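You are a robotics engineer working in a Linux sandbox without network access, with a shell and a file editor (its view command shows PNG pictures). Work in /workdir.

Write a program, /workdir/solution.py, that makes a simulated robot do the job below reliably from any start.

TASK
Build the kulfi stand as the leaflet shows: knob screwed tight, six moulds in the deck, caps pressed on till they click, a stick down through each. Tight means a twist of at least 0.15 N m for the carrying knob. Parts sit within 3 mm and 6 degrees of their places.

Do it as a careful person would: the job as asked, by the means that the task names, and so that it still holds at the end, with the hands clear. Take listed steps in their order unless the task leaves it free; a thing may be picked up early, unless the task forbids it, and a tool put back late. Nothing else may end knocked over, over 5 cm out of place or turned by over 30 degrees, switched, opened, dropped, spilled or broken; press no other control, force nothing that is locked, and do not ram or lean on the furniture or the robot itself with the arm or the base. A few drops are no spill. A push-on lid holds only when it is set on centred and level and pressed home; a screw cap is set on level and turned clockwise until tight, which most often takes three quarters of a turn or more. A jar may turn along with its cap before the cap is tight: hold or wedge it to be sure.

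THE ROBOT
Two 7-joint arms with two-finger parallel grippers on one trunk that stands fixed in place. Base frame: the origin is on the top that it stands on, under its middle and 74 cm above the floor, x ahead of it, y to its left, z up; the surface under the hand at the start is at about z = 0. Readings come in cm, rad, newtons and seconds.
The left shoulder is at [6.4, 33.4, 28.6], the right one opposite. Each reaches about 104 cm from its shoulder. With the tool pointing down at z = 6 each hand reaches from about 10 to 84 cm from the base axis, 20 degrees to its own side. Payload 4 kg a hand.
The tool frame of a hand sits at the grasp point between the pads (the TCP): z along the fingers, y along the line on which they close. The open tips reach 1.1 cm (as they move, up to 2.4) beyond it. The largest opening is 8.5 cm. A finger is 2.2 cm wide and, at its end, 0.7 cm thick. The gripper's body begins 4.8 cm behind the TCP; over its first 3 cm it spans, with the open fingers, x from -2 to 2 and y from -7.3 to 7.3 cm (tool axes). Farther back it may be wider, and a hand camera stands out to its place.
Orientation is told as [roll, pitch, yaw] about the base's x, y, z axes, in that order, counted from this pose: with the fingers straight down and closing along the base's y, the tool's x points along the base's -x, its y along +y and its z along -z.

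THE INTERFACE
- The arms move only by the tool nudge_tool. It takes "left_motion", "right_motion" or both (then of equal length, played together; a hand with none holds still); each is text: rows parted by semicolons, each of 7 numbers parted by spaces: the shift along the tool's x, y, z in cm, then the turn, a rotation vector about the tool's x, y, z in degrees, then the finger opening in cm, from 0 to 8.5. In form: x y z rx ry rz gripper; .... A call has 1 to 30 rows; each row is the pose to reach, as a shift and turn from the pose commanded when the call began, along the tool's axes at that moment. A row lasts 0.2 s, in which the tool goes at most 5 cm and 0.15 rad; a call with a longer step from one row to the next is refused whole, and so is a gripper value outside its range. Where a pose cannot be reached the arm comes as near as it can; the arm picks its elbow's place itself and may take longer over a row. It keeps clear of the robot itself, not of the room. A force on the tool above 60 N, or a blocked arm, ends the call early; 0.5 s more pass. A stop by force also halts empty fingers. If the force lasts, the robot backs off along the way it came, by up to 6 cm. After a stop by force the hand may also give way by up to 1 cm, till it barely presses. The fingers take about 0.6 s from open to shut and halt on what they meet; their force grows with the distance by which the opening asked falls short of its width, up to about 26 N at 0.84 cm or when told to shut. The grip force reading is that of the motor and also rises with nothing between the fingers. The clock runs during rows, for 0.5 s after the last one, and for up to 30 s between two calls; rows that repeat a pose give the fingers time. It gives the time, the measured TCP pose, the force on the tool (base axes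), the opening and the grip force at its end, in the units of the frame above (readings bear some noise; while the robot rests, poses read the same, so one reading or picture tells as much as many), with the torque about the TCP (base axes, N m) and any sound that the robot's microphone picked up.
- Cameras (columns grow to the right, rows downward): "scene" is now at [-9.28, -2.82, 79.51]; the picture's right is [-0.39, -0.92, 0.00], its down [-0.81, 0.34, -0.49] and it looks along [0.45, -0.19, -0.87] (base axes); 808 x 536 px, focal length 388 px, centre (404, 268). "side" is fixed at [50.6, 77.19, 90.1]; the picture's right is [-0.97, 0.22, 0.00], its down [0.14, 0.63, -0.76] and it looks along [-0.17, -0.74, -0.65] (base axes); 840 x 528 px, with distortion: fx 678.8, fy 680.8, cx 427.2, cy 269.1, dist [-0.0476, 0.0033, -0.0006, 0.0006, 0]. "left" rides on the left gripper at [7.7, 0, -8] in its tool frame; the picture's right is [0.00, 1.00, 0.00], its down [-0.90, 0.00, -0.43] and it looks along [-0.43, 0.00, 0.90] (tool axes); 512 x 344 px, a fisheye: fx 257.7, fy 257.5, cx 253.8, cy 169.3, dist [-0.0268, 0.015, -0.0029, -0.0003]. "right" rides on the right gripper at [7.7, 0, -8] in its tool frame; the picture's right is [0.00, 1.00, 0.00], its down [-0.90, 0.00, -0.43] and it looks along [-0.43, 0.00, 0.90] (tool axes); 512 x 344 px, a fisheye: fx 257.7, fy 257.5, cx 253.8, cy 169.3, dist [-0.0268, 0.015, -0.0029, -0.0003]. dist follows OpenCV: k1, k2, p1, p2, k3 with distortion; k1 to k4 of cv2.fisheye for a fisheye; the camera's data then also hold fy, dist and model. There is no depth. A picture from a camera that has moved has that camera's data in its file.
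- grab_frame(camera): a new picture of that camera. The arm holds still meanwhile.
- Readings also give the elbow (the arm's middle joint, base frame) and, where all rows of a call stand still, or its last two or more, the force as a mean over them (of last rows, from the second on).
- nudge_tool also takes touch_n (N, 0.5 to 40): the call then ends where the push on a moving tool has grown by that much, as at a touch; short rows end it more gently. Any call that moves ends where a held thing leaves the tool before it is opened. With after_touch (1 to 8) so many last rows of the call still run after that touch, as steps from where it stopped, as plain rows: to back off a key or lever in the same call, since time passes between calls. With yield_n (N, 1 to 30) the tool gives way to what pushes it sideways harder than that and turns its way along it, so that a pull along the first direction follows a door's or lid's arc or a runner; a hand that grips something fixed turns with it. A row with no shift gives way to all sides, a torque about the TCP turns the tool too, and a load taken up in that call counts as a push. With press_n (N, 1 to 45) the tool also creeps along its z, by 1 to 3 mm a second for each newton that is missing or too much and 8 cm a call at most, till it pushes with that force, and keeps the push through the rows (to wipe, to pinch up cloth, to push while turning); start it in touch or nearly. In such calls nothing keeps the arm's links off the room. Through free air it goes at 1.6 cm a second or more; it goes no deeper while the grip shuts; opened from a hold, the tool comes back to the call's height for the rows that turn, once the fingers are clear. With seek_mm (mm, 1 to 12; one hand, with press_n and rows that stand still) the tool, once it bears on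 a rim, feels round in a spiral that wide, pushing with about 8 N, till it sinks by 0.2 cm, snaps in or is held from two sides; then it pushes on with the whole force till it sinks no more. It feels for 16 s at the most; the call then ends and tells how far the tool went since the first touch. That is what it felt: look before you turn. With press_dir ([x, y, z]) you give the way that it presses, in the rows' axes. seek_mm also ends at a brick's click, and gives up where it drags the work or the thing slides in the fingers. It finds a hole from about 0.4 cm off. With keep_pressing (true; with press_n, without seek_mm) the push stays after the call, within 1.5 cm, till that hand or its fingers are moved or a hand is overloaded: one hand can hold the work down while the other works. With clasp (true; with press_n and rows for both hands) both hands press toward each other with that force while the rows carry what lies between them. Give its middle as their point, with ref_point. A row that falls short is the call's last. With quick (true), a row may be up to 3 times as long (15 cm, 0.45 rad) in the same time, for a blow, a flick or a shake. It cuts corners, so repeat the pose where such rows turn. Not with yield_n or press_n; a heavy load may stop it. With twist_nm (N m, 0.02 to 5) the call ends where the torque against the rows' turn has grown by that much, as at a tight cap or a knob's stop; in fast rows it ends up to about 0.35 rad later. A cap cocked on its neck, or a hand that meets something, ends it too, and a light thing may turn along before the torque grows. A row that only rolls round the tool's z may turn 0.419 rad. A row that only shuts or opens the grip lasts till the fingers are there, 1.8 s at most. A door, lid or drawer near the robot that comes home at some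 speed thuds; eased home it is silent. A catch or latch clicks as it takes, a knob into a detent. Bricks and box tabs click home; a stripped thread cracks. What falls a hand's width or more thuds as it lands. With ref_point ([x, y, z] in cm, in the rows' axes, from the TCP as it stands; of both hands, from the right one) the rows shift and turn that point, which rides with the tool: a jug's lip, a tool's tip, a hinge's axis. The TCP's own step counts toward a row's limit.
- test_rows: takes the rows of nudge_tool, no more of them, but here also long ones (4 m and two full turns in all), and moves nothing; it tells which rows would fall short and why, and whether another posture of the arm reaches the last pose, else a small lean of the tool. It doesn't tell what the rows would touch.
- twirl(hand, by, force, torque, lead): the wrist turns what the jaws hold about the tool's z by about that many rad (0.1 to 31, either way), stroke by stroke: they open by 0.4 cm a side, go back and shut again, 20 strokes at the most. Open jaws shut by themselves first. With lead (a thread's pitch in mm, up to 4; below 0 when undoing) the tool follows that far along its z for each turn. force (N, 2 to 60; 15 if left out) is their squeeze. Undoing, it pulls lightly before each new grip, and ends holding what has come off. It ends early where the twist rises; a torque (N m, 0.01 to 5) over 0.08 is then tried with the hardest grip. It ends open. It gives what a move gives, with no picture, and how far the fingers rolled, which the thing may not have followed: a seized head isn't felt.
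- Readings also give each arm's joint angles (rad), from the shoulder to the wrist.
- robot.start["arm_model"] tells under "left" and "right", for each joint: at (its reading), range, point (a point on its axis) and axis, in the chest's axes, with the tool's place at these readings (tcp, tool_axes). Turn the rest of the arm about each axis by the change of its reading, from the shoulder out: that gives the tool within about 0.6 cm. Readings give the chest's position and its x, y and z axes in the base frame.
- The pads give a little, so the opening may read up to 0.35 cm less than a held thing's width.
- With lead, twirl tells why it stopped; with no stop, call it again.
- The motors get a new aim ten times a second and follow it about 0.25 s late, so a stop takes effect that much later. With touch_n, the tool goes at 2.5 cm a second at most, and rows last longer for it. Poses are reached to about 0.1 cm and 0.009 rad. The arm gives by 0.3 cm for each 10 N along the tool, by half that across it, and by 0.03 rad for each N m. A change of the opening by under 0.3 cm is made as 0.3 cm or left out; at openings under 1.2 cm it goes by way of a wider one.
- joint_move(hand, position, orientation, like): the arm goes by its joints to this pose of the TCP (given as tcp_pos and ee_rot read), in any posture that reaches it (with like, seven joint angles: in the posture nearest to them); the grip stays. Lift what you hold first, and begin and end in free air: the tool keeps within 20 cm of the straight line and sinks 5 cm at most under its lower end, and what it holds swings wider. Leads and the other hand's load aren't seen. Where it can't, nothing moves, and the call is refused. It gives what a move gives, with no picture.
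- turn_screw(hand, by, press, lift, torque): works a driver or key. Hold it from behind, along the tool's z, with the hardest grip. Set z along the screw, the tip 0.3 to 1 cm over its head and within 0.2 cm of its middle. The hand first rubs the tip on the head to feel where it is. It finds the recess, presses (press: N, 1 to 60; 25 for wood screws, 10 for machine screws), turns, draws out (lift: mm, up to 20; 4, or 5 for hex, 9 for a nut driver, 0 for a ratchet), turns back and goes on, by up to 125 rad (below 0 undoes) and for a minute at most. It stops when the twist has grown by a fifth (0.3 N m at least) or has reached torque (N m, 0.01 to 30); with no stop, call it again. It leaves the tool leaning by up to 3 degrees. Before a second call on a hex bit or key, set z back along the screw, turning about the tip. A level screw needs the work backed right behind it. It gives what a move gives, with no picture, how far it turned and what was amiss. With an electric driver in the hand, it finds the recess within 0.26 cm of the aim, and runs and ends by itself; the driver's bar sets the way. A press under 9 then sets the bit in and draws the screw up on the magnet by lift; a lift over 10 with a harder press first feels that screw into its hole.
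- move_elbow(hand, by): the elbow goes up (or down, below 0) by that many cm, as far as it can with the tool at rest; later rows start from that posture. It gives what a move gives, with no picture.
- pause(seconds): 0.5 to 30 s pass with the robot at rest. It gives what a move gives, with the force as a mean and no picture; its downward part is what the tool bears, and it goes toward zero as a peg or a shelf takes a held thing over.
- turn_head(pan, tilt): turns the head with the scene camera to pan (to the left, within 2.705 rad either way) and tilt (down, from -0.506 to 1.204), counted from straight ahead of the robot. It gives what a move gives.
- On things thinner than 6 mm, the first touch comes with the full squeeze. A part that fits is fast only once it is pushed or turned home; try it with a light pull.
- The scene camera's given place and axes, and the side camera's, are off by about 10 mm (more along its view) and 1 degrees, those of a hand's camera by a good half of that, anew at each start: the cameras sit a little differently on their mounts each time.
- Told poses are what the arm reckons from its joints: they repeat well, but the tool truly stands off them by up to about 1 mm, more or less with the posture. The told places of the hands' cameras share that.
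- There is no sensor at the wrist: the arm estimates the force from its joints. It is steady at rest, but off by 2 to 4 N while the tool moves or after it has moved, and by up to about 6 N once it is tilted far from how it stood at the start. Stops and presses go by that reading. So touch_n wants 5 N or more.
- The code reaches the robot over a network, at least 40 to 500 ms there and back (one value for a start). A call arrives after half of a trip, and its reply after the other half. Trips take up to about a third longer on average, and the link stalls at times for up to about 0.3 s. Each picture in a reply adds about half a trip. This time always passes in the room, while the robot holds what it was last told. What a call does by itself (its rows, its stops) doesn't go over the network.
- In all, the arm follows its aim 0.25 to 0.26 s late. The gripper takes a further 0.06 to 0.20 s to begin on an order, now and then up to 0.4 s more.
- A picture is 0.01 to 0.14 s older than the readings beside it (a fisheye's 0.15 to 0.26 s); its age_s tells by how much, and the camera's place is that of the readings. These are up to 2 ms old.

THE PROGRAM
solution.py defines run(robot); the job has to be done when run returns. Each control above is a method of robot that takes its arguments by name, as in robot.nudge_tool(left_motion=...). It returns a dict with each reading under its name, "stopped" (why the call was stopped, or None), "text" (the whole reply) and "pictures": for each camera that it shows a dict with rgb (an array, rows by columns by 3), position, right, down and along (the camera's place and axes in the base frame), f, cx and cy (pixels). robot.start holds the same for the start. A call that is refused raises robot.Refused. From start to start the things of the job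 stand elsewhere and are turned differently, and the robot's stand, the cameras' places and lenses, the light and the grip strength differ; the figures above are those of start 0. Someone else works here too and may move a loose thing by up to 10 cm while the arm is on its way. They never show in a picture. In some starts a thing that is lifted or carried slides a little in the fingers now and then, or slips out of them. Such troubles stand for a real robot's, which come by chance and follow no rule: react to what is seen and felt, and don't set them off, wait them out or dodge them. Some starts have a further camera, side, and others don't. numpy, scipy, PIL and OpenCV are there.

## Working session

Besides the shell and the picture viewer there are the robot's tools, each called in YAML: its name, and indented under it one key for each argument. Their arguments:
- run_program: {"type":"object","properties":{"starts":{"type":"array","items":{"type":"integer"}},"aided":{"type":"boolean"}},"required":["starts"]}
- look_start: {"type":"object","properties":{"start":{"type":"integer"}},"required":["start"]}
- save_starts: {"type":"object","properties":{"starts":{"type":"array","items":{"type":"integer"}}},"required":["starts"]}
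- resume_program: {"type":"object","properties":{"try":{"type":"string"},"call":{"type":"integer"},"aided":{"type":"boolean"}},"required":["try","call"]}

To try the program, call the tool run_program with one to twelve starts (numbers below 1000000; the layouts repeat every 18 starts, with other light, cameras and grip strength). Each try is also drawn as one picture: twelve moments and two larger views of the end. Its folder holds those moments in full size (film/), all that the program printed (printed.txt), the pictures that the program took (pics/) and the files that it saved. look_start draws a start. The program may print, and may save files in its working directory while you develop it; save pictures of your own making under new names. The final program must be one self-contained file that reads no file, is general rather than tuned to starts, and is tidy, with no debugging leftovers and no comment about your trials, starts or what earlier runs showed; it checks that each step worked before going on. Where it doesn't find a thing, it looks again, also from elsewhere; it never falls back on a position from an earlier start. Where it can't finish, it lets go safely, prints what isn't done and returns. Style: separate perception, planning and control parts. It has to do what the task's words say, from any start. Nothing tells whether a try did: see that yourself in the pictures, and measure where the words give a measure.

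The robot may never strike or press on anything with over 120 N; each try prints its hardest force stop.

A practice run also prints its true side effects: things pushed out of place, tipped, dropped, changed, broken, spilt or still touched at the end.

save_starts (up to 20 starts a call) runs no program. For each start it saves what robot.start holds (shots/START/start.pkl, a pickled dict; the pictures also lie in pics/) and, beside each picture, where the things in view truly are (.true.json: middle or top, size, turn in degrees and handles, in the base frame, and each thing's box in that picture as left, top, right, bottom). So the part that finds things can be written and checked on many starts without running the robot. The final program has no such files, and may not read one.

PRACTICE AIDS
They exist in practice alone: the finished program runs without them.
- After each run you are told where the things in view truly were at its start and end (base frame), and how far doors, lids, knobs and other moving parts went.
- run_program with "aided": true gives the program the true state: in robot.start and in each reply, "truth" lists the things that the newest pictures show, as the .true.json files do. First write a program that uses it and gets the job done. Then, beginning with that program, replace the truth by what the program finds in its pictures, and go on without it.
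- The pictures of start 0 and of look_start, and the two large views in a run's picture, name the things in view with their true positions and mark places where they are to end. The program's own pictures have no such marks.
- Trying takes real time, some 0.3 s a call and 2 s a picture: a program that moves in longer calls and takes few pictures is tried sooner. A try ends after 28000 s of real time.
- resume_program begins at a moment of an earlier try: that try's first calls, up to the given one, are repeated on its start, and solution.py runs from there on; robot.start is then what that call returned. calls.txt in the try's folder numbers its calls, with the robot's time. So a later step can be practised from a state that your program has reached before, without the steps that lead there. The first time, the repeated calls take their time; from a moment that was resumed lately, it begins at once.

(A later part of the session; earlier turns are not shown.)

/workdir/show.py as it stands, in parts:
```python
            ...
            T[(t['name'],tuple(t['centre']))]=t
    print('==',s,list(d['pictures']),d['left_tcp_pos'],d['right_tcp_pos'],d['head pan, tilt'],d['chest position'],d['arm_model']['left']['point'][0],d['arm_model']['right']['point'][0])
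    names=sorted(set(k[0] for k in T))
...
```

View /workdir/v/a.png

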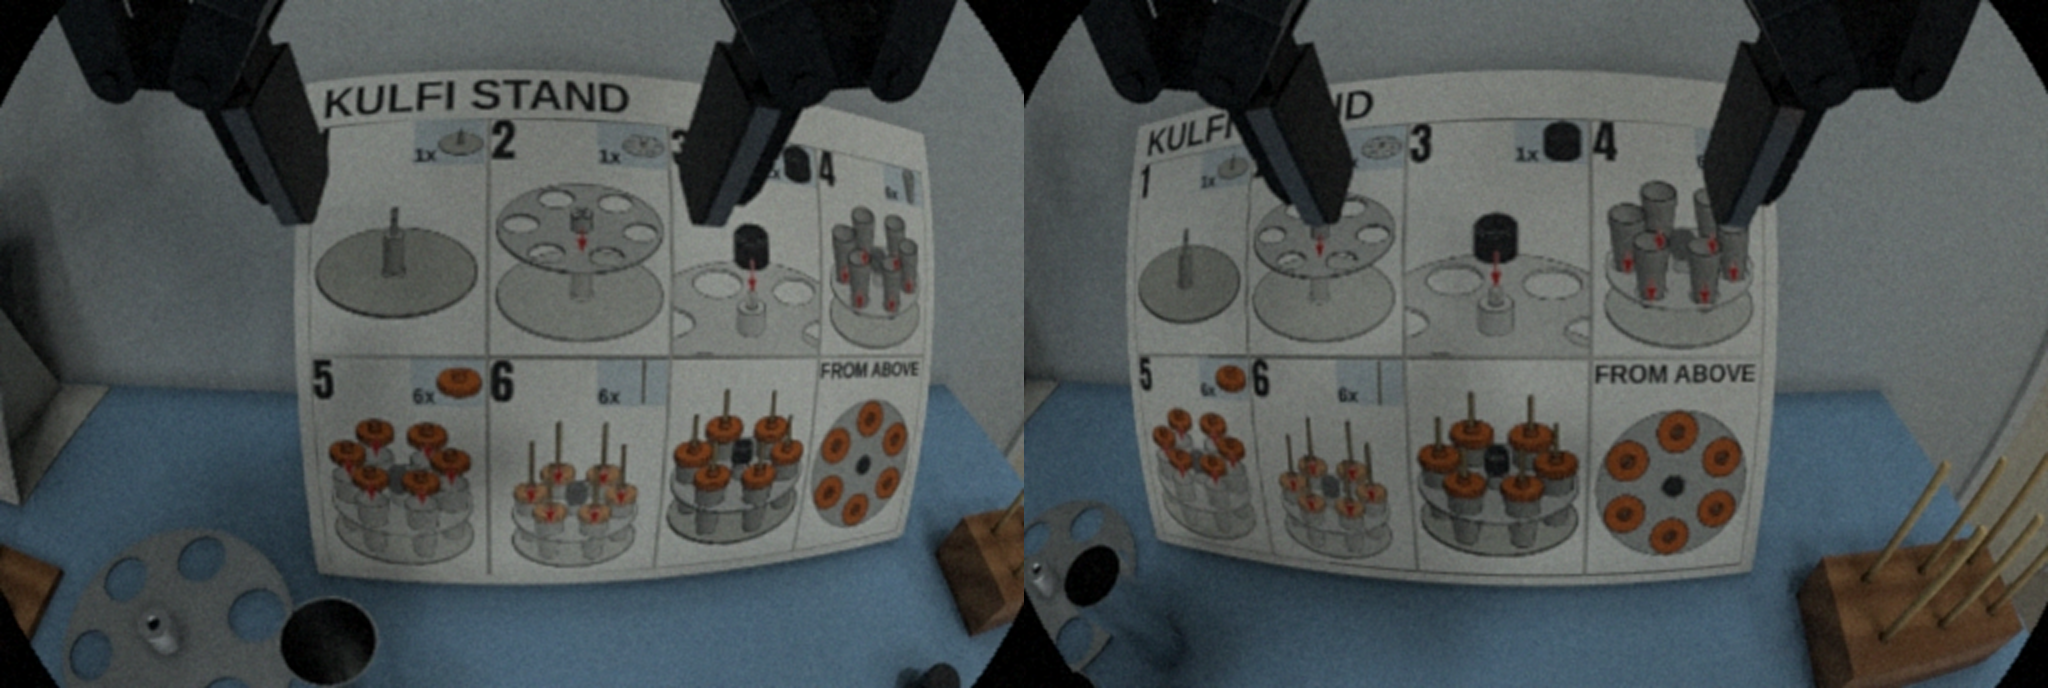

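View /workdir/v/b.png

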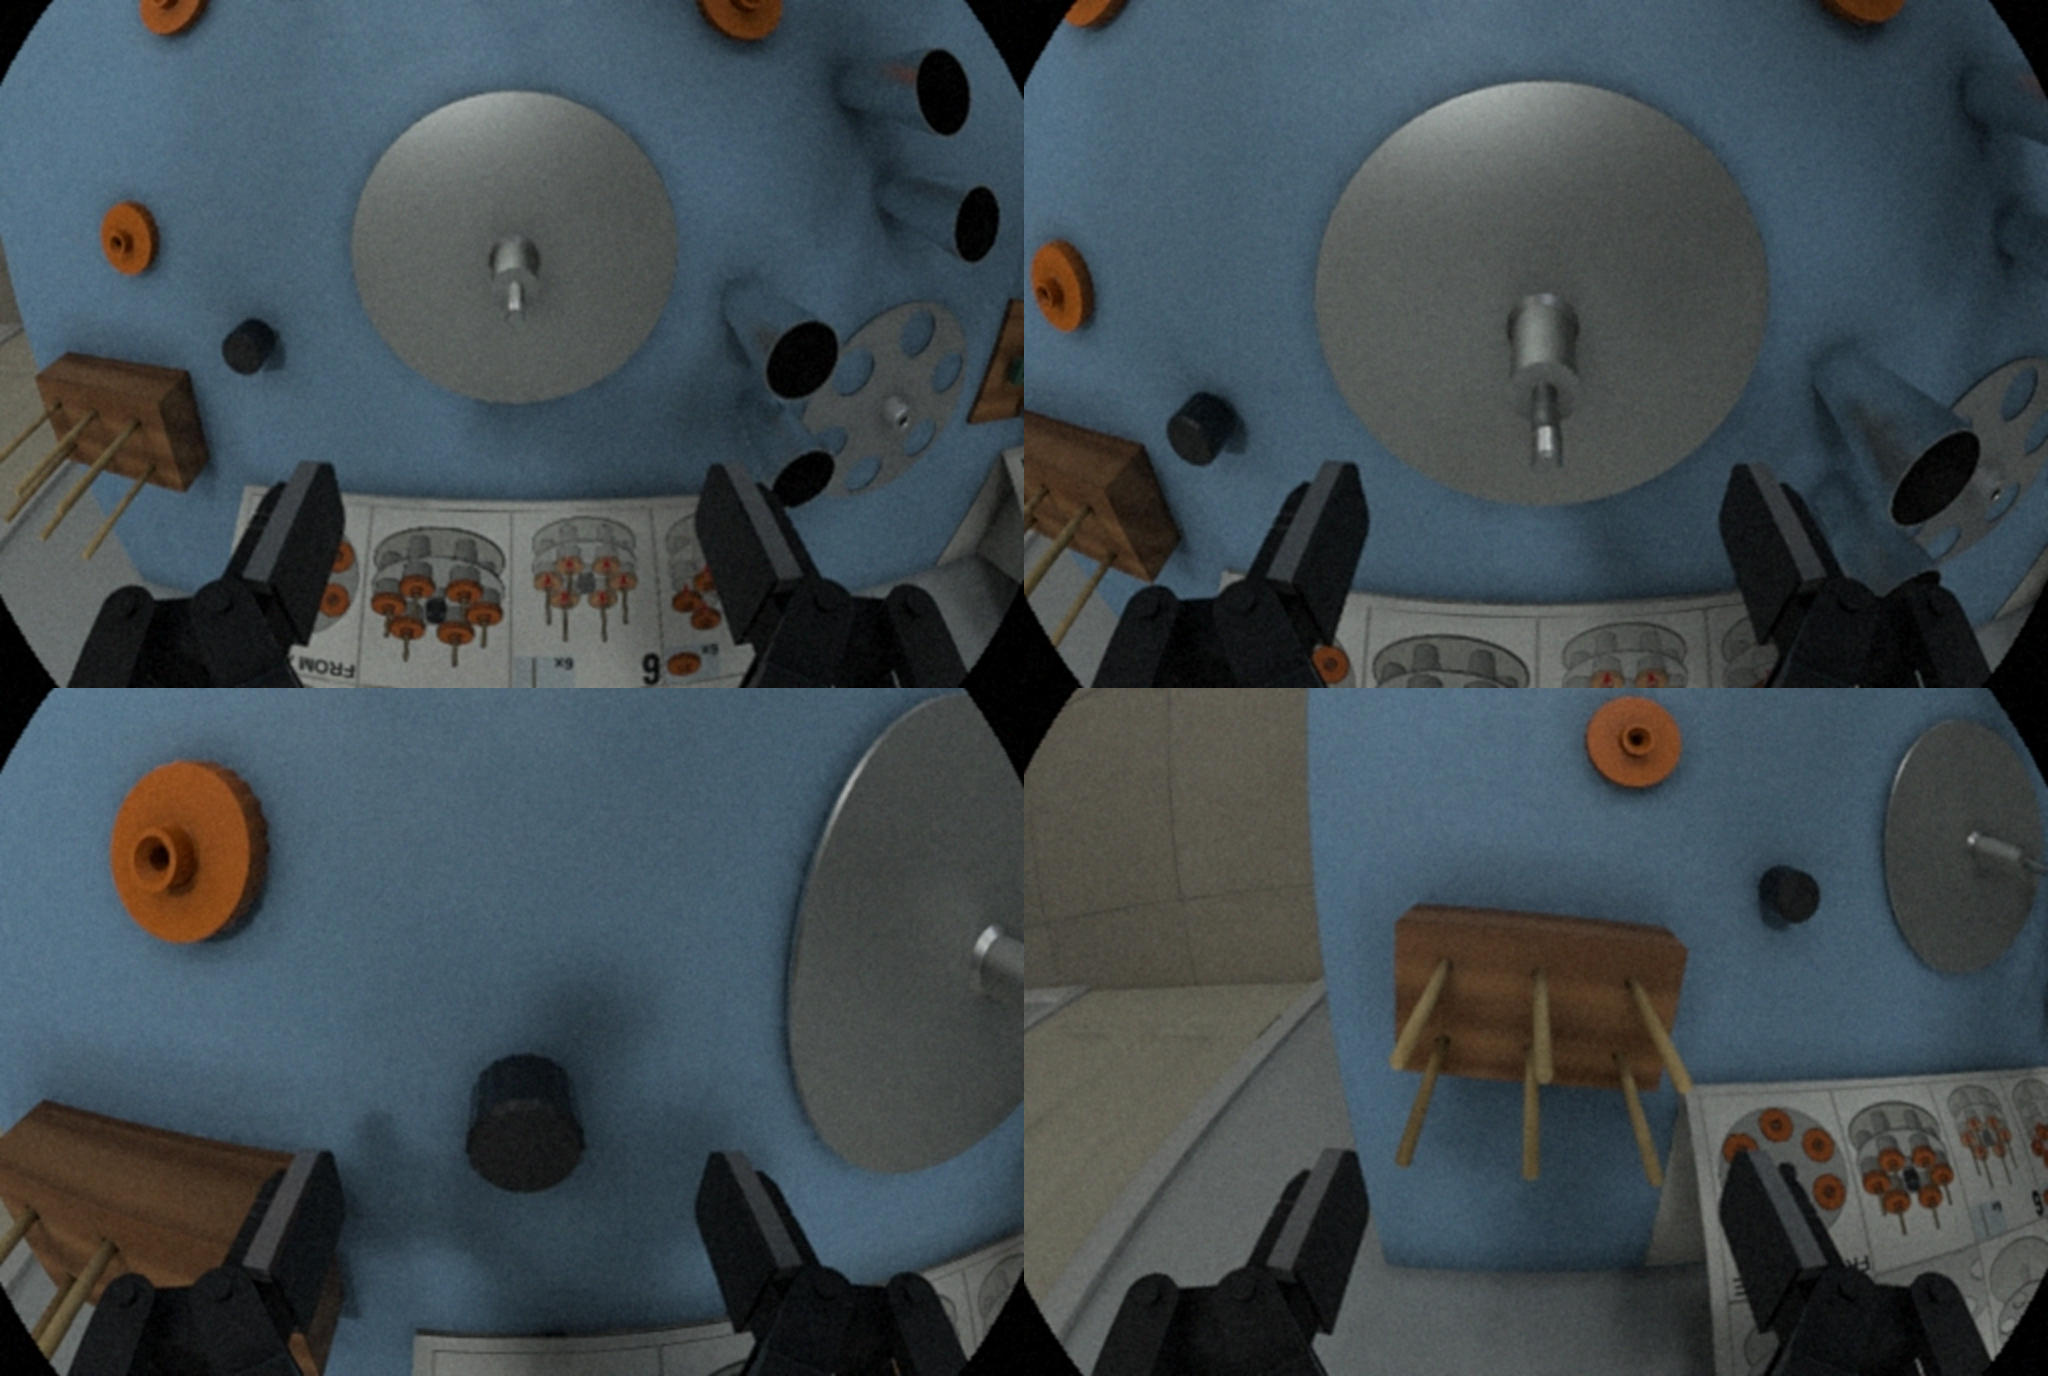

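View /workdir/v/c.png

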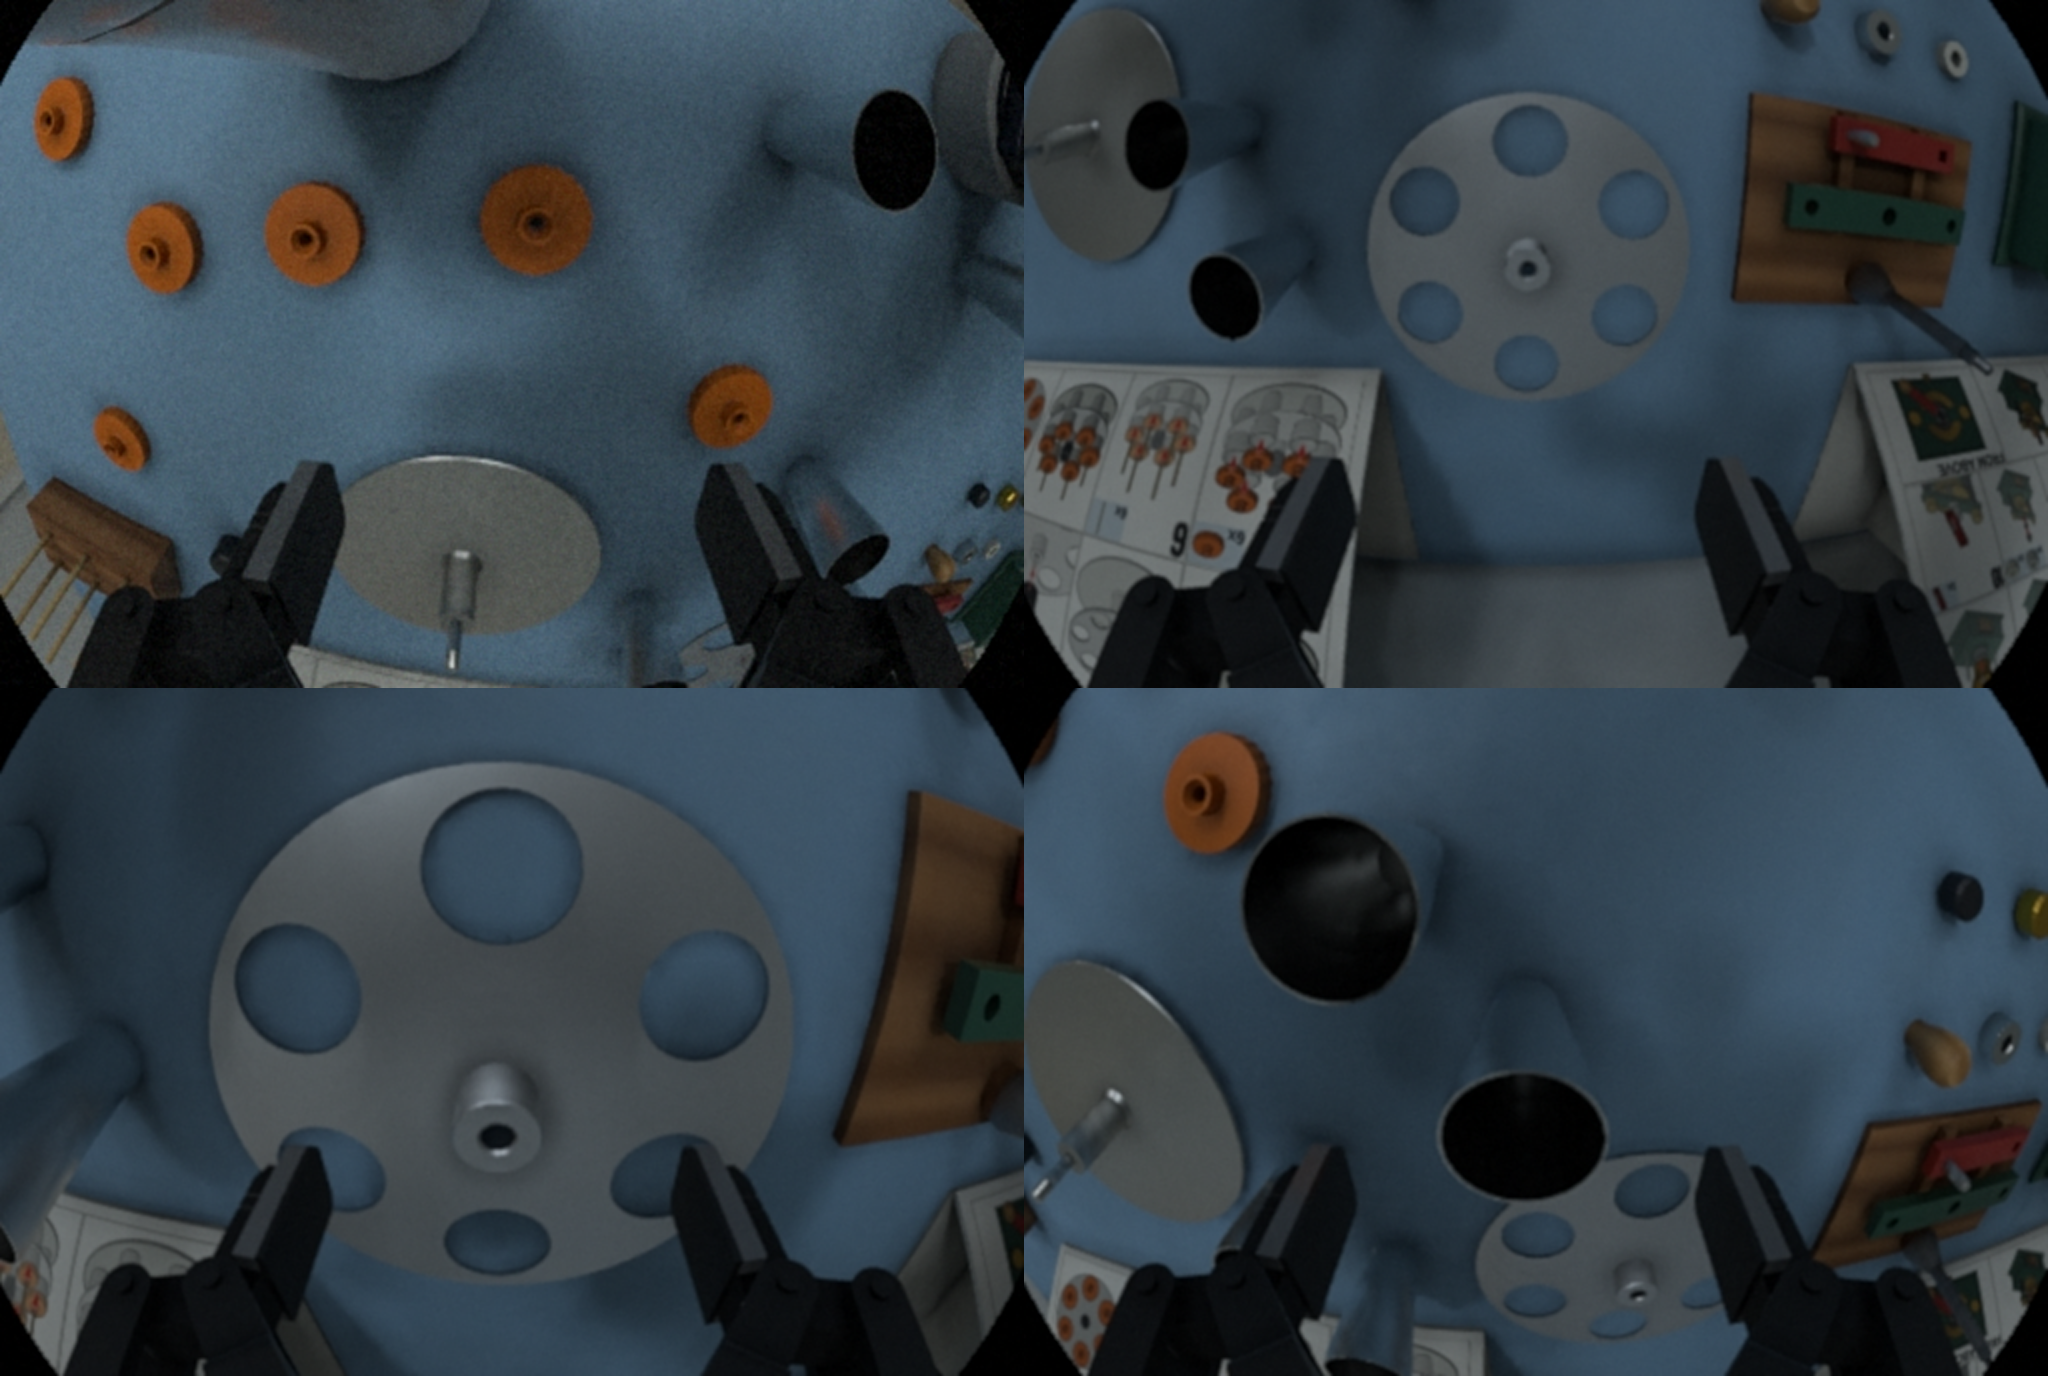

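```bash
cd /workdir; cat > vis0.py <<'E'
import numpy as np, cv2, json
from scipy.spatial.transform import Rotation as Rot
from scipy.optimize import least_squares
from scipy.ndimage import map_coordinates
class Cam:
    def __init__(s,d):
        s.d=d; s.rgb=d.get('rgb'); s.p=np.array(d['position'],float)
        R=np.array([d['right'],d['down'],d['along']],float).T
        u,_,vt=np.linalg.svd(R); s.R=u@vt
        s.fx=d['f'];s.fy=d.get('fy',d['f']);s.cx=d['cx'];s.cy=d['cy'];s.k=d.get('dist');s.model=d.get('model')
    def moved(s,x):
        c=Cam(s.d); c.p=s.p+s.R@x[:3]; c.R=s.R@Rot.from_rotvec(x[3:6]).as_matrix(); return c
    def proj(s,P):
        q=(np.asarray(P,float)-s.p)@s.R
        if s.model=='fisheye':
            r=np.hypot(q[...,0],q[...,1]); t=np.arctan2(r,q[...,2]); t2=t*t;k=s.k
            td=t*(1+t2*(k[0]+t2*(k[1]+t2*(k[2]+t2*k[3])))); f=td/np.maximum(r,1e-9)
            x,y=q[...,0]*f,q[...,1]*f
        else:
            x,y=q[...,0]/q[...,2],q[...,1]/q[...,2]
            if s.k is not None:
                k=s.k;r2=x*x+y*y;g=1+r2*(k[0]+r2*(k[1]+r2*k[4]))
                x,y=x*g+2*k[2]*x*y+k[3]*(r2+2*x*x),y*g+k[2]*(r2+2*y*y)+2*k[3]*x*y
        return np.stack([s.fx*x+s.cx,s.fy*y+s.cy],-1)
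    def ray(s,uv):
        uv=np.asarray(uv,float);x=(uv[...,0]-s.cx)/s.fx;y=(uv[...,1]-s.cy)/s.fy
        if s.model=='fisheye':
            td=np.hypot(x,y);t=td.copy();k=s.k
            for _ in range(6):
                t2=t*t;t=td/(1+t2*(k[0]+t2*(k[1]+t2*(k[2]+t2*k[3]))))
            f=np.sin(t)/np.maximum(td,1e-9);v=np.stack([x*f,y*f,np.cos(t)],-1)
        else: v=np.stack([x,y,np.ones_like(x)],-1)
        return v@s.R.T
    def hit(s,uv,z):
        v=s.ray(uv);return s.p+v*((z-s.p[2])/v[...,2])[...,None]
def load(f):
    d=json.load(open(f[:-4]+'.json'));d['rgb']=cv2.imread(f)[...,::-1].copy();return Cam(d)
def circ(c,r,n=72):
    a=np.arange(n)*2*np.pi/n;return np.array(c,float)+r*np.stack([np.cos(a),np.sin(a),0*a],-1)
def draw(cam,curves,box=None,sc=4,gain=1.6):
    im=np.clip(cam.rgb[...,::-1]*gain,0,255).astype(np.uint8)
    if box is None:
        uv=np.vstack([cam.proj(c) for c in curves]);box=[*(uv.min(0)-12),*(uv.max(0)+12)]
    x0,y0,x1,y1=[int(v) for v in box];x0=max(x0,0);y0=max(y0,0)
    im=cv2.resize(im[y0:y1,x0:x1],None,fx=sc,fy=sc,interpolation=cv2.INTER_CUBIC)
    for c in curves:
        for u in (cam.proj(c)-[x0,y0]+.5)*sc-.5: cv2.circle(im,(int(u[0]*16),int(u[1]*16)),12,(0,255,0),-1,cv2.LINE_AA,4)
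    return im
def edges(cam,P,w=4,pol=0,ch=None):
    uv=cam.proj(P);t=np.roll(uv,-1,0)-np.roll(uv,1,0);n=np.stack([t[:,1],-t[:,0]],-1);n/=np.linalg.norm(n,axis=1)[:,None]
    if np.mean(np.sum(n*(uv-uv.mean(0)),1))<0:n=-n
    s=np.arange(-w,w+.01,.25);q=uv[:,None]+s[None,:,None]*n[:,None]
    im=cv2.GaussianBlur(cam.rgb.astype(np.float32),(0,0),0.7)
    if ch is not None: im=(im@np.array(ch,np.float32))[...,None]
    pr=np.stack([map_coordinates(im[...,c],[q[...,1],q[...,0]],order=3,mode='nearest') for c in range(im.shape[2])],-1)
    g=np.gradient(pr,axis=1)*4;g=np.linalg.norm(g,axis=2) if pol==0 else pol*g[...,0]
    i=np.clip(g.argmax(1),1,len(s)-2);a=np.arange(len(P));d=(g[a,i-1]-g[a,i+1])/(2*(g[a,i-1]-2*g[a,i]+g[a,i+1])-1e-9)
    o=s[i]+.25*np.clip(d,-1,1);ok=(uv[:,0]>2)&(uv[:,0]<cam.rgb.shape[1]-3)&(uv[:,1]>2)&(uv[:,1]<cam.rgb.shape[0]-3)
    return uv+o[:,None]*n,n,g[a,i]*ok
def tile(ims,n):
    h=max(i.shape[0] for i in ims);w=max(i.shape[1] for i in ims)
    ims=[cv2.copyMakeBorder(i,0,h-i.shape[0],0,w-i.shape[1],0) for i in ims]
    while len(ims)%n: ims.append(ims[0]*0)
    return np.vstack([np.hstack(ims[i:i+n]) for i in range(0,len(ims),n)])
E
cat > m1.py <<'E'
from vis0 import *
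D='runs/003_start0/pics/'
cs=[load(D+f) for f in ['030_left.png','032_left.png','037_left.png']]
def model(x):
    c=np.array([x[6],x[7],0.2])
    out=[circ(c,9.2,120)]
    for k in range(6):
        a=x[8]+k*np.pi/3; out.append(circ(c+x[9]*np.array([np.cos(a),np.sin(a),0]),x[10],40))
    out.append(circ(c+[0,0,2],x[11],30));out.append(circ(c+[0,0,2],x[12],30))
    return out
x=np.array([0,0,0,0,0,0,48.6,7.3,0,6.6,1.95,1,.42])
for w in (14,8,4,2,2):
    E=[[edges(c.moved(x),P,w if i<7 else min(w,3),pol=(1 if i==0 else -1) if i<7 else 0,ch=(-1,0,1) if i<7 else None) for i,P in enumerate(model(x))] for c in cs[:2]]
    def res(x):
        m=model(x);r=[x[:3]/.6*.2,x[3:6]/.01*.2]
        for c,e in zip(cs,E):
            cc=c.moved(x)
            for i,(P,(uv,n,g)) in enumerate(zip(m,e)):
                if i<7 or w<4: r.append(np.sum((cc.proj(P)-uv)*n,1)*(g>2))
        return np.concatenate(r)
    s=least_squares(res,x,loss='cauchy',f_scale=w/6);x=s.x;print(np.round(x,3),np.median(abs(s.fun)))
cv2.imwrite('v/a.png',tile([draw(cs[1].moved(x),model(x),sc=3)],1))
E
python3 m1.py
```

```text
[ 5.6300e-01 -2.4000e-01  2.9600e-01 -1.0000e-02  1.7000e-02 -3.0000e-02
  4.9198e+01  7.9920e+00  1.5000e-02  6.5650e+00  1.8640e+00  1.0000e+00
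  4.2000e-01] 0.3164626392862974
[ 2.3800e-01 -3.4300e-01  2.8200e-01 -8.0000e-03 -1.4000e-02  3.2000e-02
  4.9031e+01  7.0680e+00 -5.4000e-02  6.5480e+00  1.9230e+00  1.0000e+00
  4.2000e-01] 0.2044082568149907
[ 2.4700e-01 -2.7500e-01  3.1700e-01 -8.0000e-03  1.8000e-02 -3.6000e-02
  4.9123e+01  7.6960e+00  2.1000e-02  6.5490e+00  1.9260e+00  1.0000e+00
  4.2000e-01] 0.19752421251453128
[ 2.3600e-01 -2.2000e-01  3.2800e-01 -9.0000e-03 -1.0000e-02  2.2000e-02
  4.9172e+01  7.1510e+00 -4.4000e-02  6.5510e+00  1.9240e+00  1.1130e+00
  4.4100e-01] 0.21126028411781117
[ 3.0200e-01 -2.6100e-01  2.7500e-01 -9.0000e-03  4.0000e-03 -7.0000e-03
  4.9132e+01  7.4770e+00 -1.1000e-02  6.5600e+00  1.9250e+00  1.1380e+00
  4.5300e-01] 0.2290672197804006
```

View /workdir/v/a.png

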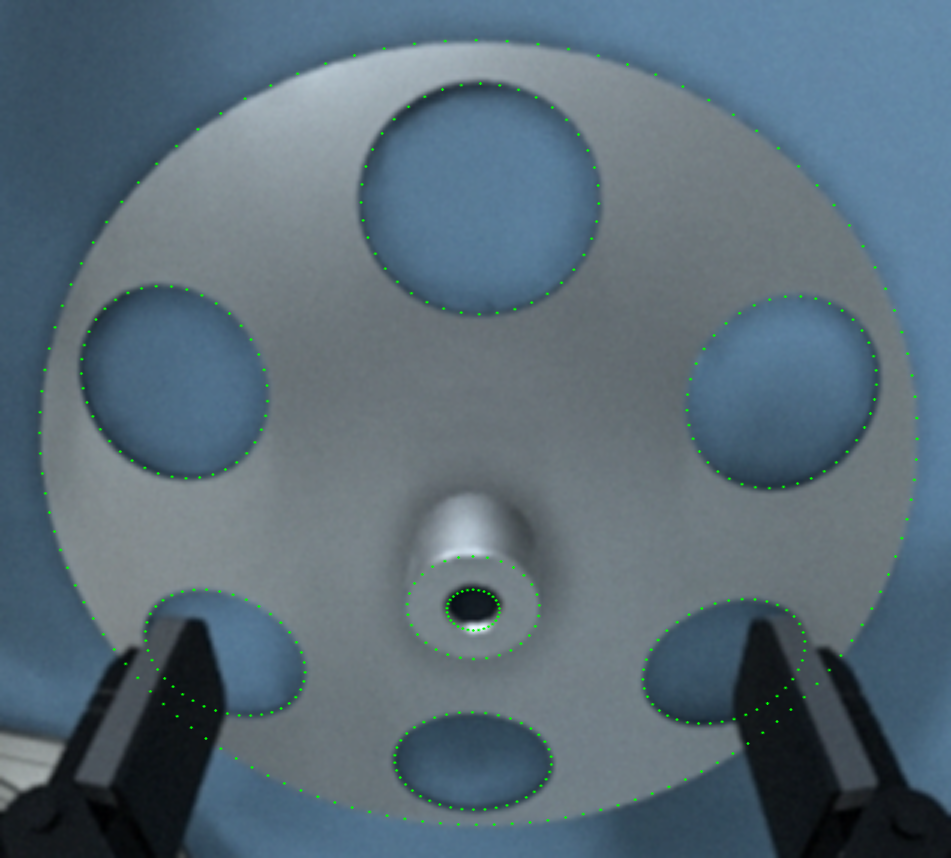

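View /workdir/runs/003_start0/film.png

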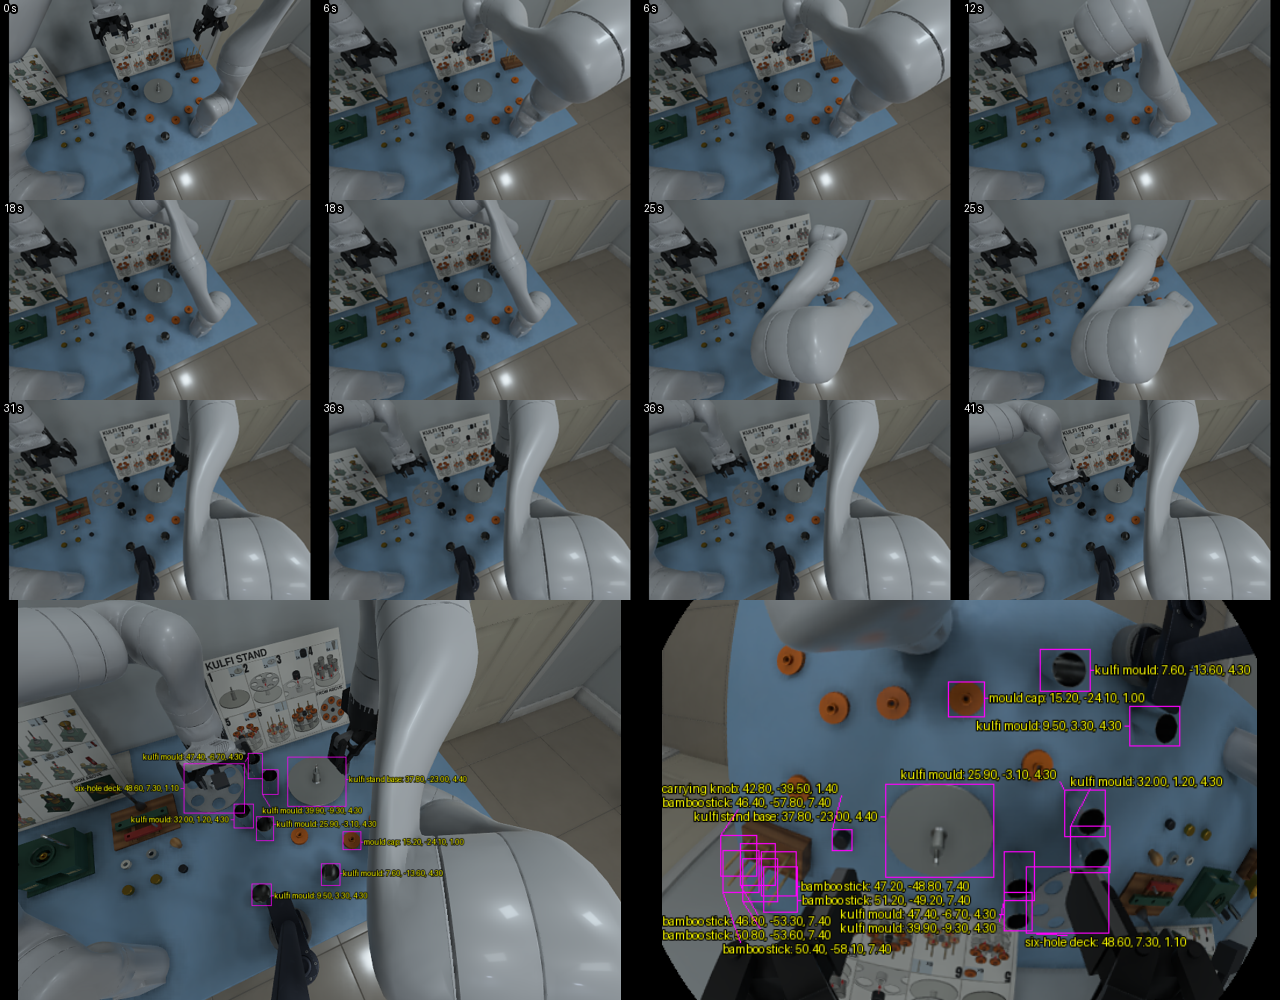

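```bash
cd /workdir; ls -la runs/003_start0/film; python3 -c "
import cv2;print(cv2.imread('runs/003_start0/film.png').shape)"; cat > kin0.py <<'E'
import pickle,numpy as np
from scipy.spatial.transform import Rotation as Rot
d=pickle.load(open('shots/0/start.pkl','rb'))
for h in ('left','right'):
    m=d['arm_model'][h];P=np.array(m['point']);A=np.array(m['axis']);at=np.array(m['at'])
    R=np.eye(3);t=np.zeros(3)
    print(h)
    for i in range(7):
        print(np.round(R@P[i]+t,2),np.round(R@A[i],3))
        r=Rot.from_rotvec(A[i]/np.linalg.norm(A[i])*(-at[i])).as_matrix()
        t=t+R@(P[i]-r@P[i]);R=R@r
    print(np.round(R@m['tcp']+t,2),np.round(np.array(m['tool_axes'])@R.T,3))
E
python3 kin0.py
```

```text
total 2712
drwxr-xr-x 2 agent agent   4096 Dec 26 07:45 .
drwxr-xr-x 4 agent agent   4096 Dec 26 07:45 ..
-rw-r--r-- 1 agent agent 255306 Jan  1  1970 00_0s.png
-rw-r--r-- 1 agent agent 227105 Jan  1  1970 01_6s.png
-rw-r--r-- 1 agent agent 227105 Jan  1  1970 02_6s.png
-rw-r--r-- 1 agent agent 219024 Jan  1  1970 03_12s.png
-rw-r--r-- 1 agent agent 226031 Jan  1  1970 04_18s.png
-rw-r--r-- 1 agent agent 226031 Jan  1  1970 05_18s.png
-rw-r--r-- 1 agent agent 214743 Jan  1  1970 06_25s.png
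-rw-r--r-- 1 agent agent 214743 Jan  1  1970 07_25s.png
-rw-r--r-- 1 agent agent 224140 Jan  1  1970 08_31s.png
-rw-r--r-- 1 agent agent 225890 Jan  1  1970 09_36s.png
-rw-r--r-- 1 agent agent 225890 Jan  1  1970 10_36s.png
-rw-r--r-- 1 agent agent 251088 Jan  1  1970 11_41s.png
(1000, 1280, 3)
left
[  6.    33.   -12.83] [ 0.  0. -1.]
[ 6.   33.54  0.  ] [0. 1. 0.]
[ 6.   34.18 21.04] [0. 0. 1.]
[ 6.   33.54 42.08] [ 0.  1. -0.]
[ 6.   32.9  62.93] [-0.  0.  1.]
[ 6.   32.89 73.51] [ 0.  1. -0.]
[ 6.   32.87 90.25] [-0.  0.  1.]
[  6.    32.87 104.46] [[-1. -0. -0.]
 [ 0. -1.  0.]
 [-0.  0.  1.]]
right
[  6.   -33.   -12.83] [0. 0. 1.]
[  6.   -33.53  -0.  ] [-0.  1.  0.]
[  6.   -34.18  21.04] [-0. -0. -1.]
[  6.   -33.54  42.08] [-0.  1.  0.]
[  6.   -32.9   62.93] [ 0.  0. -1.]
[  6.   -32.89  73.51] [-0.  1.  0.]
[  5.99 -32.87  90.26] [ 0.  0. -1.]
[  5.99 -32.87 104.46] [[-1. -0. -0.]
 [ 0. -1. -0.]
 [-0. -0.  1.]]
```

```bash
cd /workdir; cat > base.py <<'E'
import numpy as np, cv2, pickle, time
from scipy.spatial.transform import Rotation as Rot
R0=np.diag([-1.,1,-1])
def Rz(a): return Rot.from_euler('z',a).as_matrix()
def Ry(a): return Rot.from_euler('y',a).as_matrix()
def ori(r=0,p=0,y=0): return Rot.from_euler('xyz',[r,p,y]).as_matrix()@R0
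def dn(yaw,tilt=0): return Rz(yaw)@Ry(tilt)@R0
def wrap(a): return (a+np.pi)%(2*np.pi)-np.pi
def ik(name,p,R):
    s=1 if name=='right' else -1
    S=np.array([6,-33.*s,28.58]);W=np.array(p)-30.95*R[:,2]-S
    az=np.arctan2(W[1],W[0]);r=np.hypot(W[0],W[1]);d=np.linalg.norm(W);a,b=42.08,31.43
    c=(d*d-a*a-b*b)/(2*a*b)
    q4=np.arccos(np.clip(c,-1,1));q2=np.arctan2(r,W[2])-np.arctan2(b*np.sin(q4),a+b*np.cos(q4))
    M=(Rz(az)@Ry(q2+q4)).T@R@Rz(np.pi)
    a5=np.arctan2(M[1,2],M[0,2]);q6=np.arccos(np.clip(M[2,2],-1,1))
    if abs(a5)>np.pi/2: a5=wrap(a5+np.pi);q6=-q6
    N=(Rz(a5)@Ry(q6)).T@M;a7=np.arctan2(N[1,0],N[0,0])
    return [s*az,q2,0,q4,-s*a5,q6,-s*a7]
class Arm:
    def __init__(s,robot,name):
        s.r=robot;s.n=name
        st=robot.start;s.o=st
        s.p=np.array(st[name+'_tcp_pos'],float);s.R=ori(*st[name+'_ee_rot']);s.g=min(8.5,st[name+'_width'])
    def rows(s,p,R,g,step=4.0):
        d=s.R.T@(np.array(p)-s.p); rv=Rot.from_matrix(s.R.T@R).as_rotvec()
        n=int(max(1,np.ceil(np.linalg.norm(d)/step),np.ceil(np.linalg.norm(rv)/0.14)))
        return [[*(d*k/n),*np.degrees(rv*k/n),g] for k in range(1,n+1)]
    def rep(s,tag,o,t):
        s.o=o;n=s.n
        print(n[0],tag,'->',o[n+'_tcp_pos'],o[n+'_ee_rot'],'F',o[n+'_force'],'M',o[n+'_moment'],'w',o[n+'_width'],o[n+'_grasp_force'],'q',np.round(o[n+'_joint angles'],2).tolist(),'t',o['time'],o['stopped'],'real %.1f'%(time.time()-t))
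        known=('time','left_','right_','chest','head pan','left joints','right joints','truth')
        for l in o['text'].split('\n'):
            if not l.startswith(known): print('     |',l[:400])
    def sync(s):
        s.p=np.array(s.o[s.n+'_tcp_pos'],float);s.R=ori(*s.o[s.n+'_ee_rot'])
    def txt(s,rows): return '; '.join(' '.join('%.4f'%v for v in r) for r in rows)
    def go(s,p=None,R=None,g=None,step=4.0,hold=0,**kw):
        p=s.p if p is None else np.array(p,float);R=s.R if R is None else R;g=s.g if g is None else g
        rows=s.rows(p,R,g,step); rows+= [rows[-1]]*hold
        t=time.time()
        o=s.r.nudge_tool(**{s.n+'_motion':s.txt(rows)},**kw)
        s.p=p;s.R=R;s.g=g
        s.rep('go %s g%s %s'%(np.round(p,2),g,kw or ''),o,t)
        if o['stopped'] or np.linalg.norm(o[s.n+'_tcp_pos']-p)>.5 or 'press_n' in kw: s.sync()
        return o
    def by(s,dx=0,dy=0,dz=0,**kw): return s.go(s.p+[dx,dy,dz],**kw)
    def test(s,p,R):
        o=s.r.test_rows(**{s.n+'_motion':s.txt(s.rows(p,R,s.g))});print('test',p,o)
    def jm(s,p,R):
        q=ik(s.n,p,R);t=time.time()
        try: o=s.r.joint_move(hand=s.n,position=[float(v) for v in p],orientation=Rot.from_matrix(R@R0).as_euler('xyz').tolist(),like=[float(v) for v in q])
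        except s.r.Refused as e:
            print('refused',p,np.round(q,2),e);return None
        s.p=np.array(p,float);s.R=R
        s.rep('jm %s like %s'%(np.round(p,2),np.round(q,2).tolist()),o,t);return o
    def shot(s,cam=None):
        o=s.r.grab_frame(camera=cam or s.n);return o['pictures'][cam or s.n]
    def lookat(s,target,yaw,dist,elev):
        R=dn(yaw,-(np.pi/2-elev-0.445));al=R@np.array([-0.43,0,.9])
        return np.array(target)-dist*al-R@np.array([7.7,0,-8]),R
E
cat base.py > solution.py; cat >> solution.py <<'E'
def run(robot):
    L=Arm(robot,'left');A=Arm(robot,'right')
    L.jm([10,65,30],dn(np.pi*1.5))
    A.jm([10,-65,30],dn(np.pi*.5))
    A.shot('scene')
    for yaw in (1.2,2.3,3.4,4.5,5.6):
        A.jm([48.6,7.3,20],dn(yaw));A.shot()
    A.go([48.6,7.3,8]);A.go(hold=3);A.go(hold=3);A.shot();A.by(dx=.05);A.by(dx=.05);A.by(dx=.05);A.by(dx=.05);A.by(dx=-.1);A.by(dx=-.1)
    A.go([48.6,7.3,22])
    for yaw in (1.5,3.1,4.6):
        A.jm([37.8,-23,16],dn(yaw));A.shot()
    A.go([37.8,-23,22])
    A.jm([25,-26,20],dn(0.65+np.pi))
    A.test([15.2,-24.1,2],dn(0.77+np.pi))
    A.test([15.2,-24.1,2],dn(0.77+np.pi,-0.45))
    A.jm([15.2,-24.1,12],dn(0.77+np.pi,-0.45));A.shot()
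    A.go([15.2,-24.1,4]);A.shot()
    A.go([15.2,-24.1,20])
    A.jm([32,-43,20],dn(-1.3))
    A.go([32,-43,4]);A.shot()
    A.go([32,-43,20]);
    A.jm([30,-40,20],dn(1.2,-0.5))
    A.go([31,-38,8]);A.shot()
    A.go([31,-38,25])
    A.jm([7.6,-13.6,20],dn(1.5+np.pi));A.shot()
    A.test([7.6,-13.6,7.5],A.R)
    A.test([9.5,3.3,7.5],dn(np.pi))
    A.test([9.5,3.3,7.5],dn(np.pi*1.5))
    A.test([3.5,8.1,7.5],dn(np.pi))
E
```

```text
(no output)
```

run_program:
  starts: [0]

```text
start 0: the program ran to its end; ended at 114 s after 53 calls; force stops 0; side effects: none; picture: runs/004_start0/film.png
truly, at the start (base frame, cm): kulfi stand base middle [37.8, -23.0, 4.4], turned -90.0 degrees; six-hole deck middle [48.6, 7.3, 1.1], turned -91.0 degrees; kulfi mould middle [7.6, -13.6, 4.3], turned -83.0 degrees; bamboo stick middle [47.2, -48.8, 7.4], turned 85.0 degrees; kulfi mould middle [47.4, -6.7, 4.3], turned -73.0 degrees; bamboo stick middle [46.8, -53.3, 7.4], turned 85.0 degrees; kulfi mould middle [9.5, 3.3, 4.3], turned 13.0 degrees; bamboo stick middle [46.4, -57.8, 7.4], turned 85.0 degrees; kulfi mould middle [32.0, 1.2, 4.3], turned -90.0 degrees; bamboo stick middle [51.2, -49.2, 7.4], turned 85.0 degrees; kulfi mould middle [39.9, -9.3, 4.3], turned 159.0 degrees; bamboo stick middle [50.8, -53.6, 7.4], turned 85.0 degrees; kulfi mould middle [25.9, -3.1, 4.3], turned -86.0 degrees; bamboo stick middle [50.4, -58.1, 7.4], turned 85.0 degrees; carrying knob middle [42.8, -39.5, 1.4], turned -77.0 degrees; mould cap middle [15.2, -24.1, 1.0], turned 163.0 degrees
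truly, at the end (base frame, cm): kulfi stand base middle [37.8, -23.0, 4.4], turned -90.0 degrees; six-hole deck middle [48.6, 7.3, 1.1], turned -91.0 degrees; kulfi mould middle [7.6, -13.6, 4.3], turned -83.0 degrees; bamboo stick middle [47.2, -48.8, 7.4], turned 85.0 degrees; kulfi mould middle [47.4, -6.7, 4.3], turned -73.0 degrees; bamboo stick middle [46.8, -53.3, 7.4], turned 85.0 degrees; kulfi mould middle [9.5, 3.3, 4.3], turned 13.0 degrees; bamboo stick middle [46.4, -57.8, 7.4], turned 85.0 degrees; kulfi mould middle [32.0, 1.2, 4.3], turned -90.0 degrees; bamboo stick middle [51.2, -49.2, 7.4], turned 85.0 degrees; kulfi mould middle [39.9, -9.3, 4.3], turned 159.0 degrees; bamboo stick middle [50.8, -53.6, 7.4], turned 85.0 degrees; kulfi mould middle [25.9, -3.1, 4.3], turned -86.0 degrees; bamboo stick middle [50.4, -58.1, 7.4], turned 85.0 degrees; carrying knob middle [42.8, -39.5, 1.4], turned -77.0 degrees; mould cap middle [14.5, -18.9, 1.0], turned 162.0 degrees
-43.   4.] g8.5  -> [31.96, -42.95, 3.96] [-0.002, 0.002, -1.298] F [-0.1, 0.5, 0.9] M [-0.18, -0.23, -0.02] w 8.51 0.1 q [-0.38, 0.5, -0.0, 2.4, 0.01, 0.25, 2.21] t 92.0 None real 2.0
r go [ 32. -43.  20.] g8.5  -> [31.98, -42.98, 20.07] [0.002, -0.002, -1.298] F [-0.8, -0.1, 0.4] M [0.16, -0.22, 0.03] w 8.51 0.1 q [-0.4, 0.08, -0.04, 2.17, 0.0, 0.9, 2.21] t 93.6 None real 1.2
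r jm [ 30 -40  20] like [-0.84, 0.16, 0.0, 2.24, -0.51, 1.05, -0.77] -> [29.98, -39.96, 19.96] [-0.003, -0.497, 1.206] F [-2.4, -2.7, 0.6] M [0.14, -0.39, -0.11] w 8.51 0.0 q [-0.8, 0.15, 0.06, 2.24, -0.52, 1.06, -0.76] t 103.0 None real 7.0
r go [ 31. -38.   8.] g8.5  -> [30.98, -37.93, 7.98] [0.003, -0.503, 1.199] F [-1.4, -3.0, 0.4] M [0.56, -0.36, -0.05] w 8.51 0.0 q [-0.83, 0.5, -0.08, 2.41, -0.81, 0.6, -0.42] t 104.4 None real 1.9
r go [ 31. -38.  25.] g8.5  -> [30.93, -37.96, 24.98] [-0.002, -0.496, 1.197] F [-1.4, -3.2, -0.7] M [0.23, -0.3, -0.02] w 8.51 0.1 q [-0.74, 0.04, 0.03, 2.16, -0.49, 1.19, -0.93] t 106.2 None real 1.6
r jm [  7.6 -13.6  20. ] like [1.49, -0.13, 0.0, 2.36, -0.0, 0.91, 0.01] -> [7.62, -13.58, 20.0] [-0.003, -0.002, -1.639] F [-0.3, 0.0, -0.3] M [0.1, -0.1, -0.08] w 8.51 0.0 q [1.46, -0.12, -0.01, 2.36, -0.01, 0.91, 0.03] t 112.8 None real 5.6
test [7.6, -13.6, 7.5] {'stopped': None, 'text': 'right hand would fall short: row 3, 4 (row 3: joint 4 at its end (1 is at the shoulder); short by 0.8 cm and 0.0 rad; no clear posture reaches the last pose from here; it does with the tool turned by [-0.192, -0.175, 0.0] rad about the base axes)', 'right hand would fall short': 'row 3, 4 (row 3: joint 4 at its end (1 is at the shoulder); short by 0.8 cm and 0.0 rad; no clear posture reaches the last pose from here; it does with the tool turned by [-0.192, -0.175, 0.0] rad about the base axes)', 'pictures': {}}
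test [9.5, 3.3, 7.5] {'stopped': None, 'text': 'every row is in reach', 'every row is in reach': '', 'pictures': {}}
test [9.5, 3.3, 7.5] {'stopped': None, 'text': 'every row is in reach', 'every row is in reach': '', 'pictures': {}}
test [3.5, 8.1, 7.5] {'stopped': None, 'text': "right hand would fall short: row 5, 6, 7, 8, 9, 10, 11 (row 5: the arm would meet the robot's body; short by 1.3 cm and 0.07 rad; another posture of the arm reaches the last pose)", 'right hand would fall short': "row 5, 6, 7, 8, 9, 10, 11 (row 5: the arm would meet the robot's body; short by 1.3 cm and 0.07 rad; another posture of the arm reaches the last pose)", 'pictures': {}}
```

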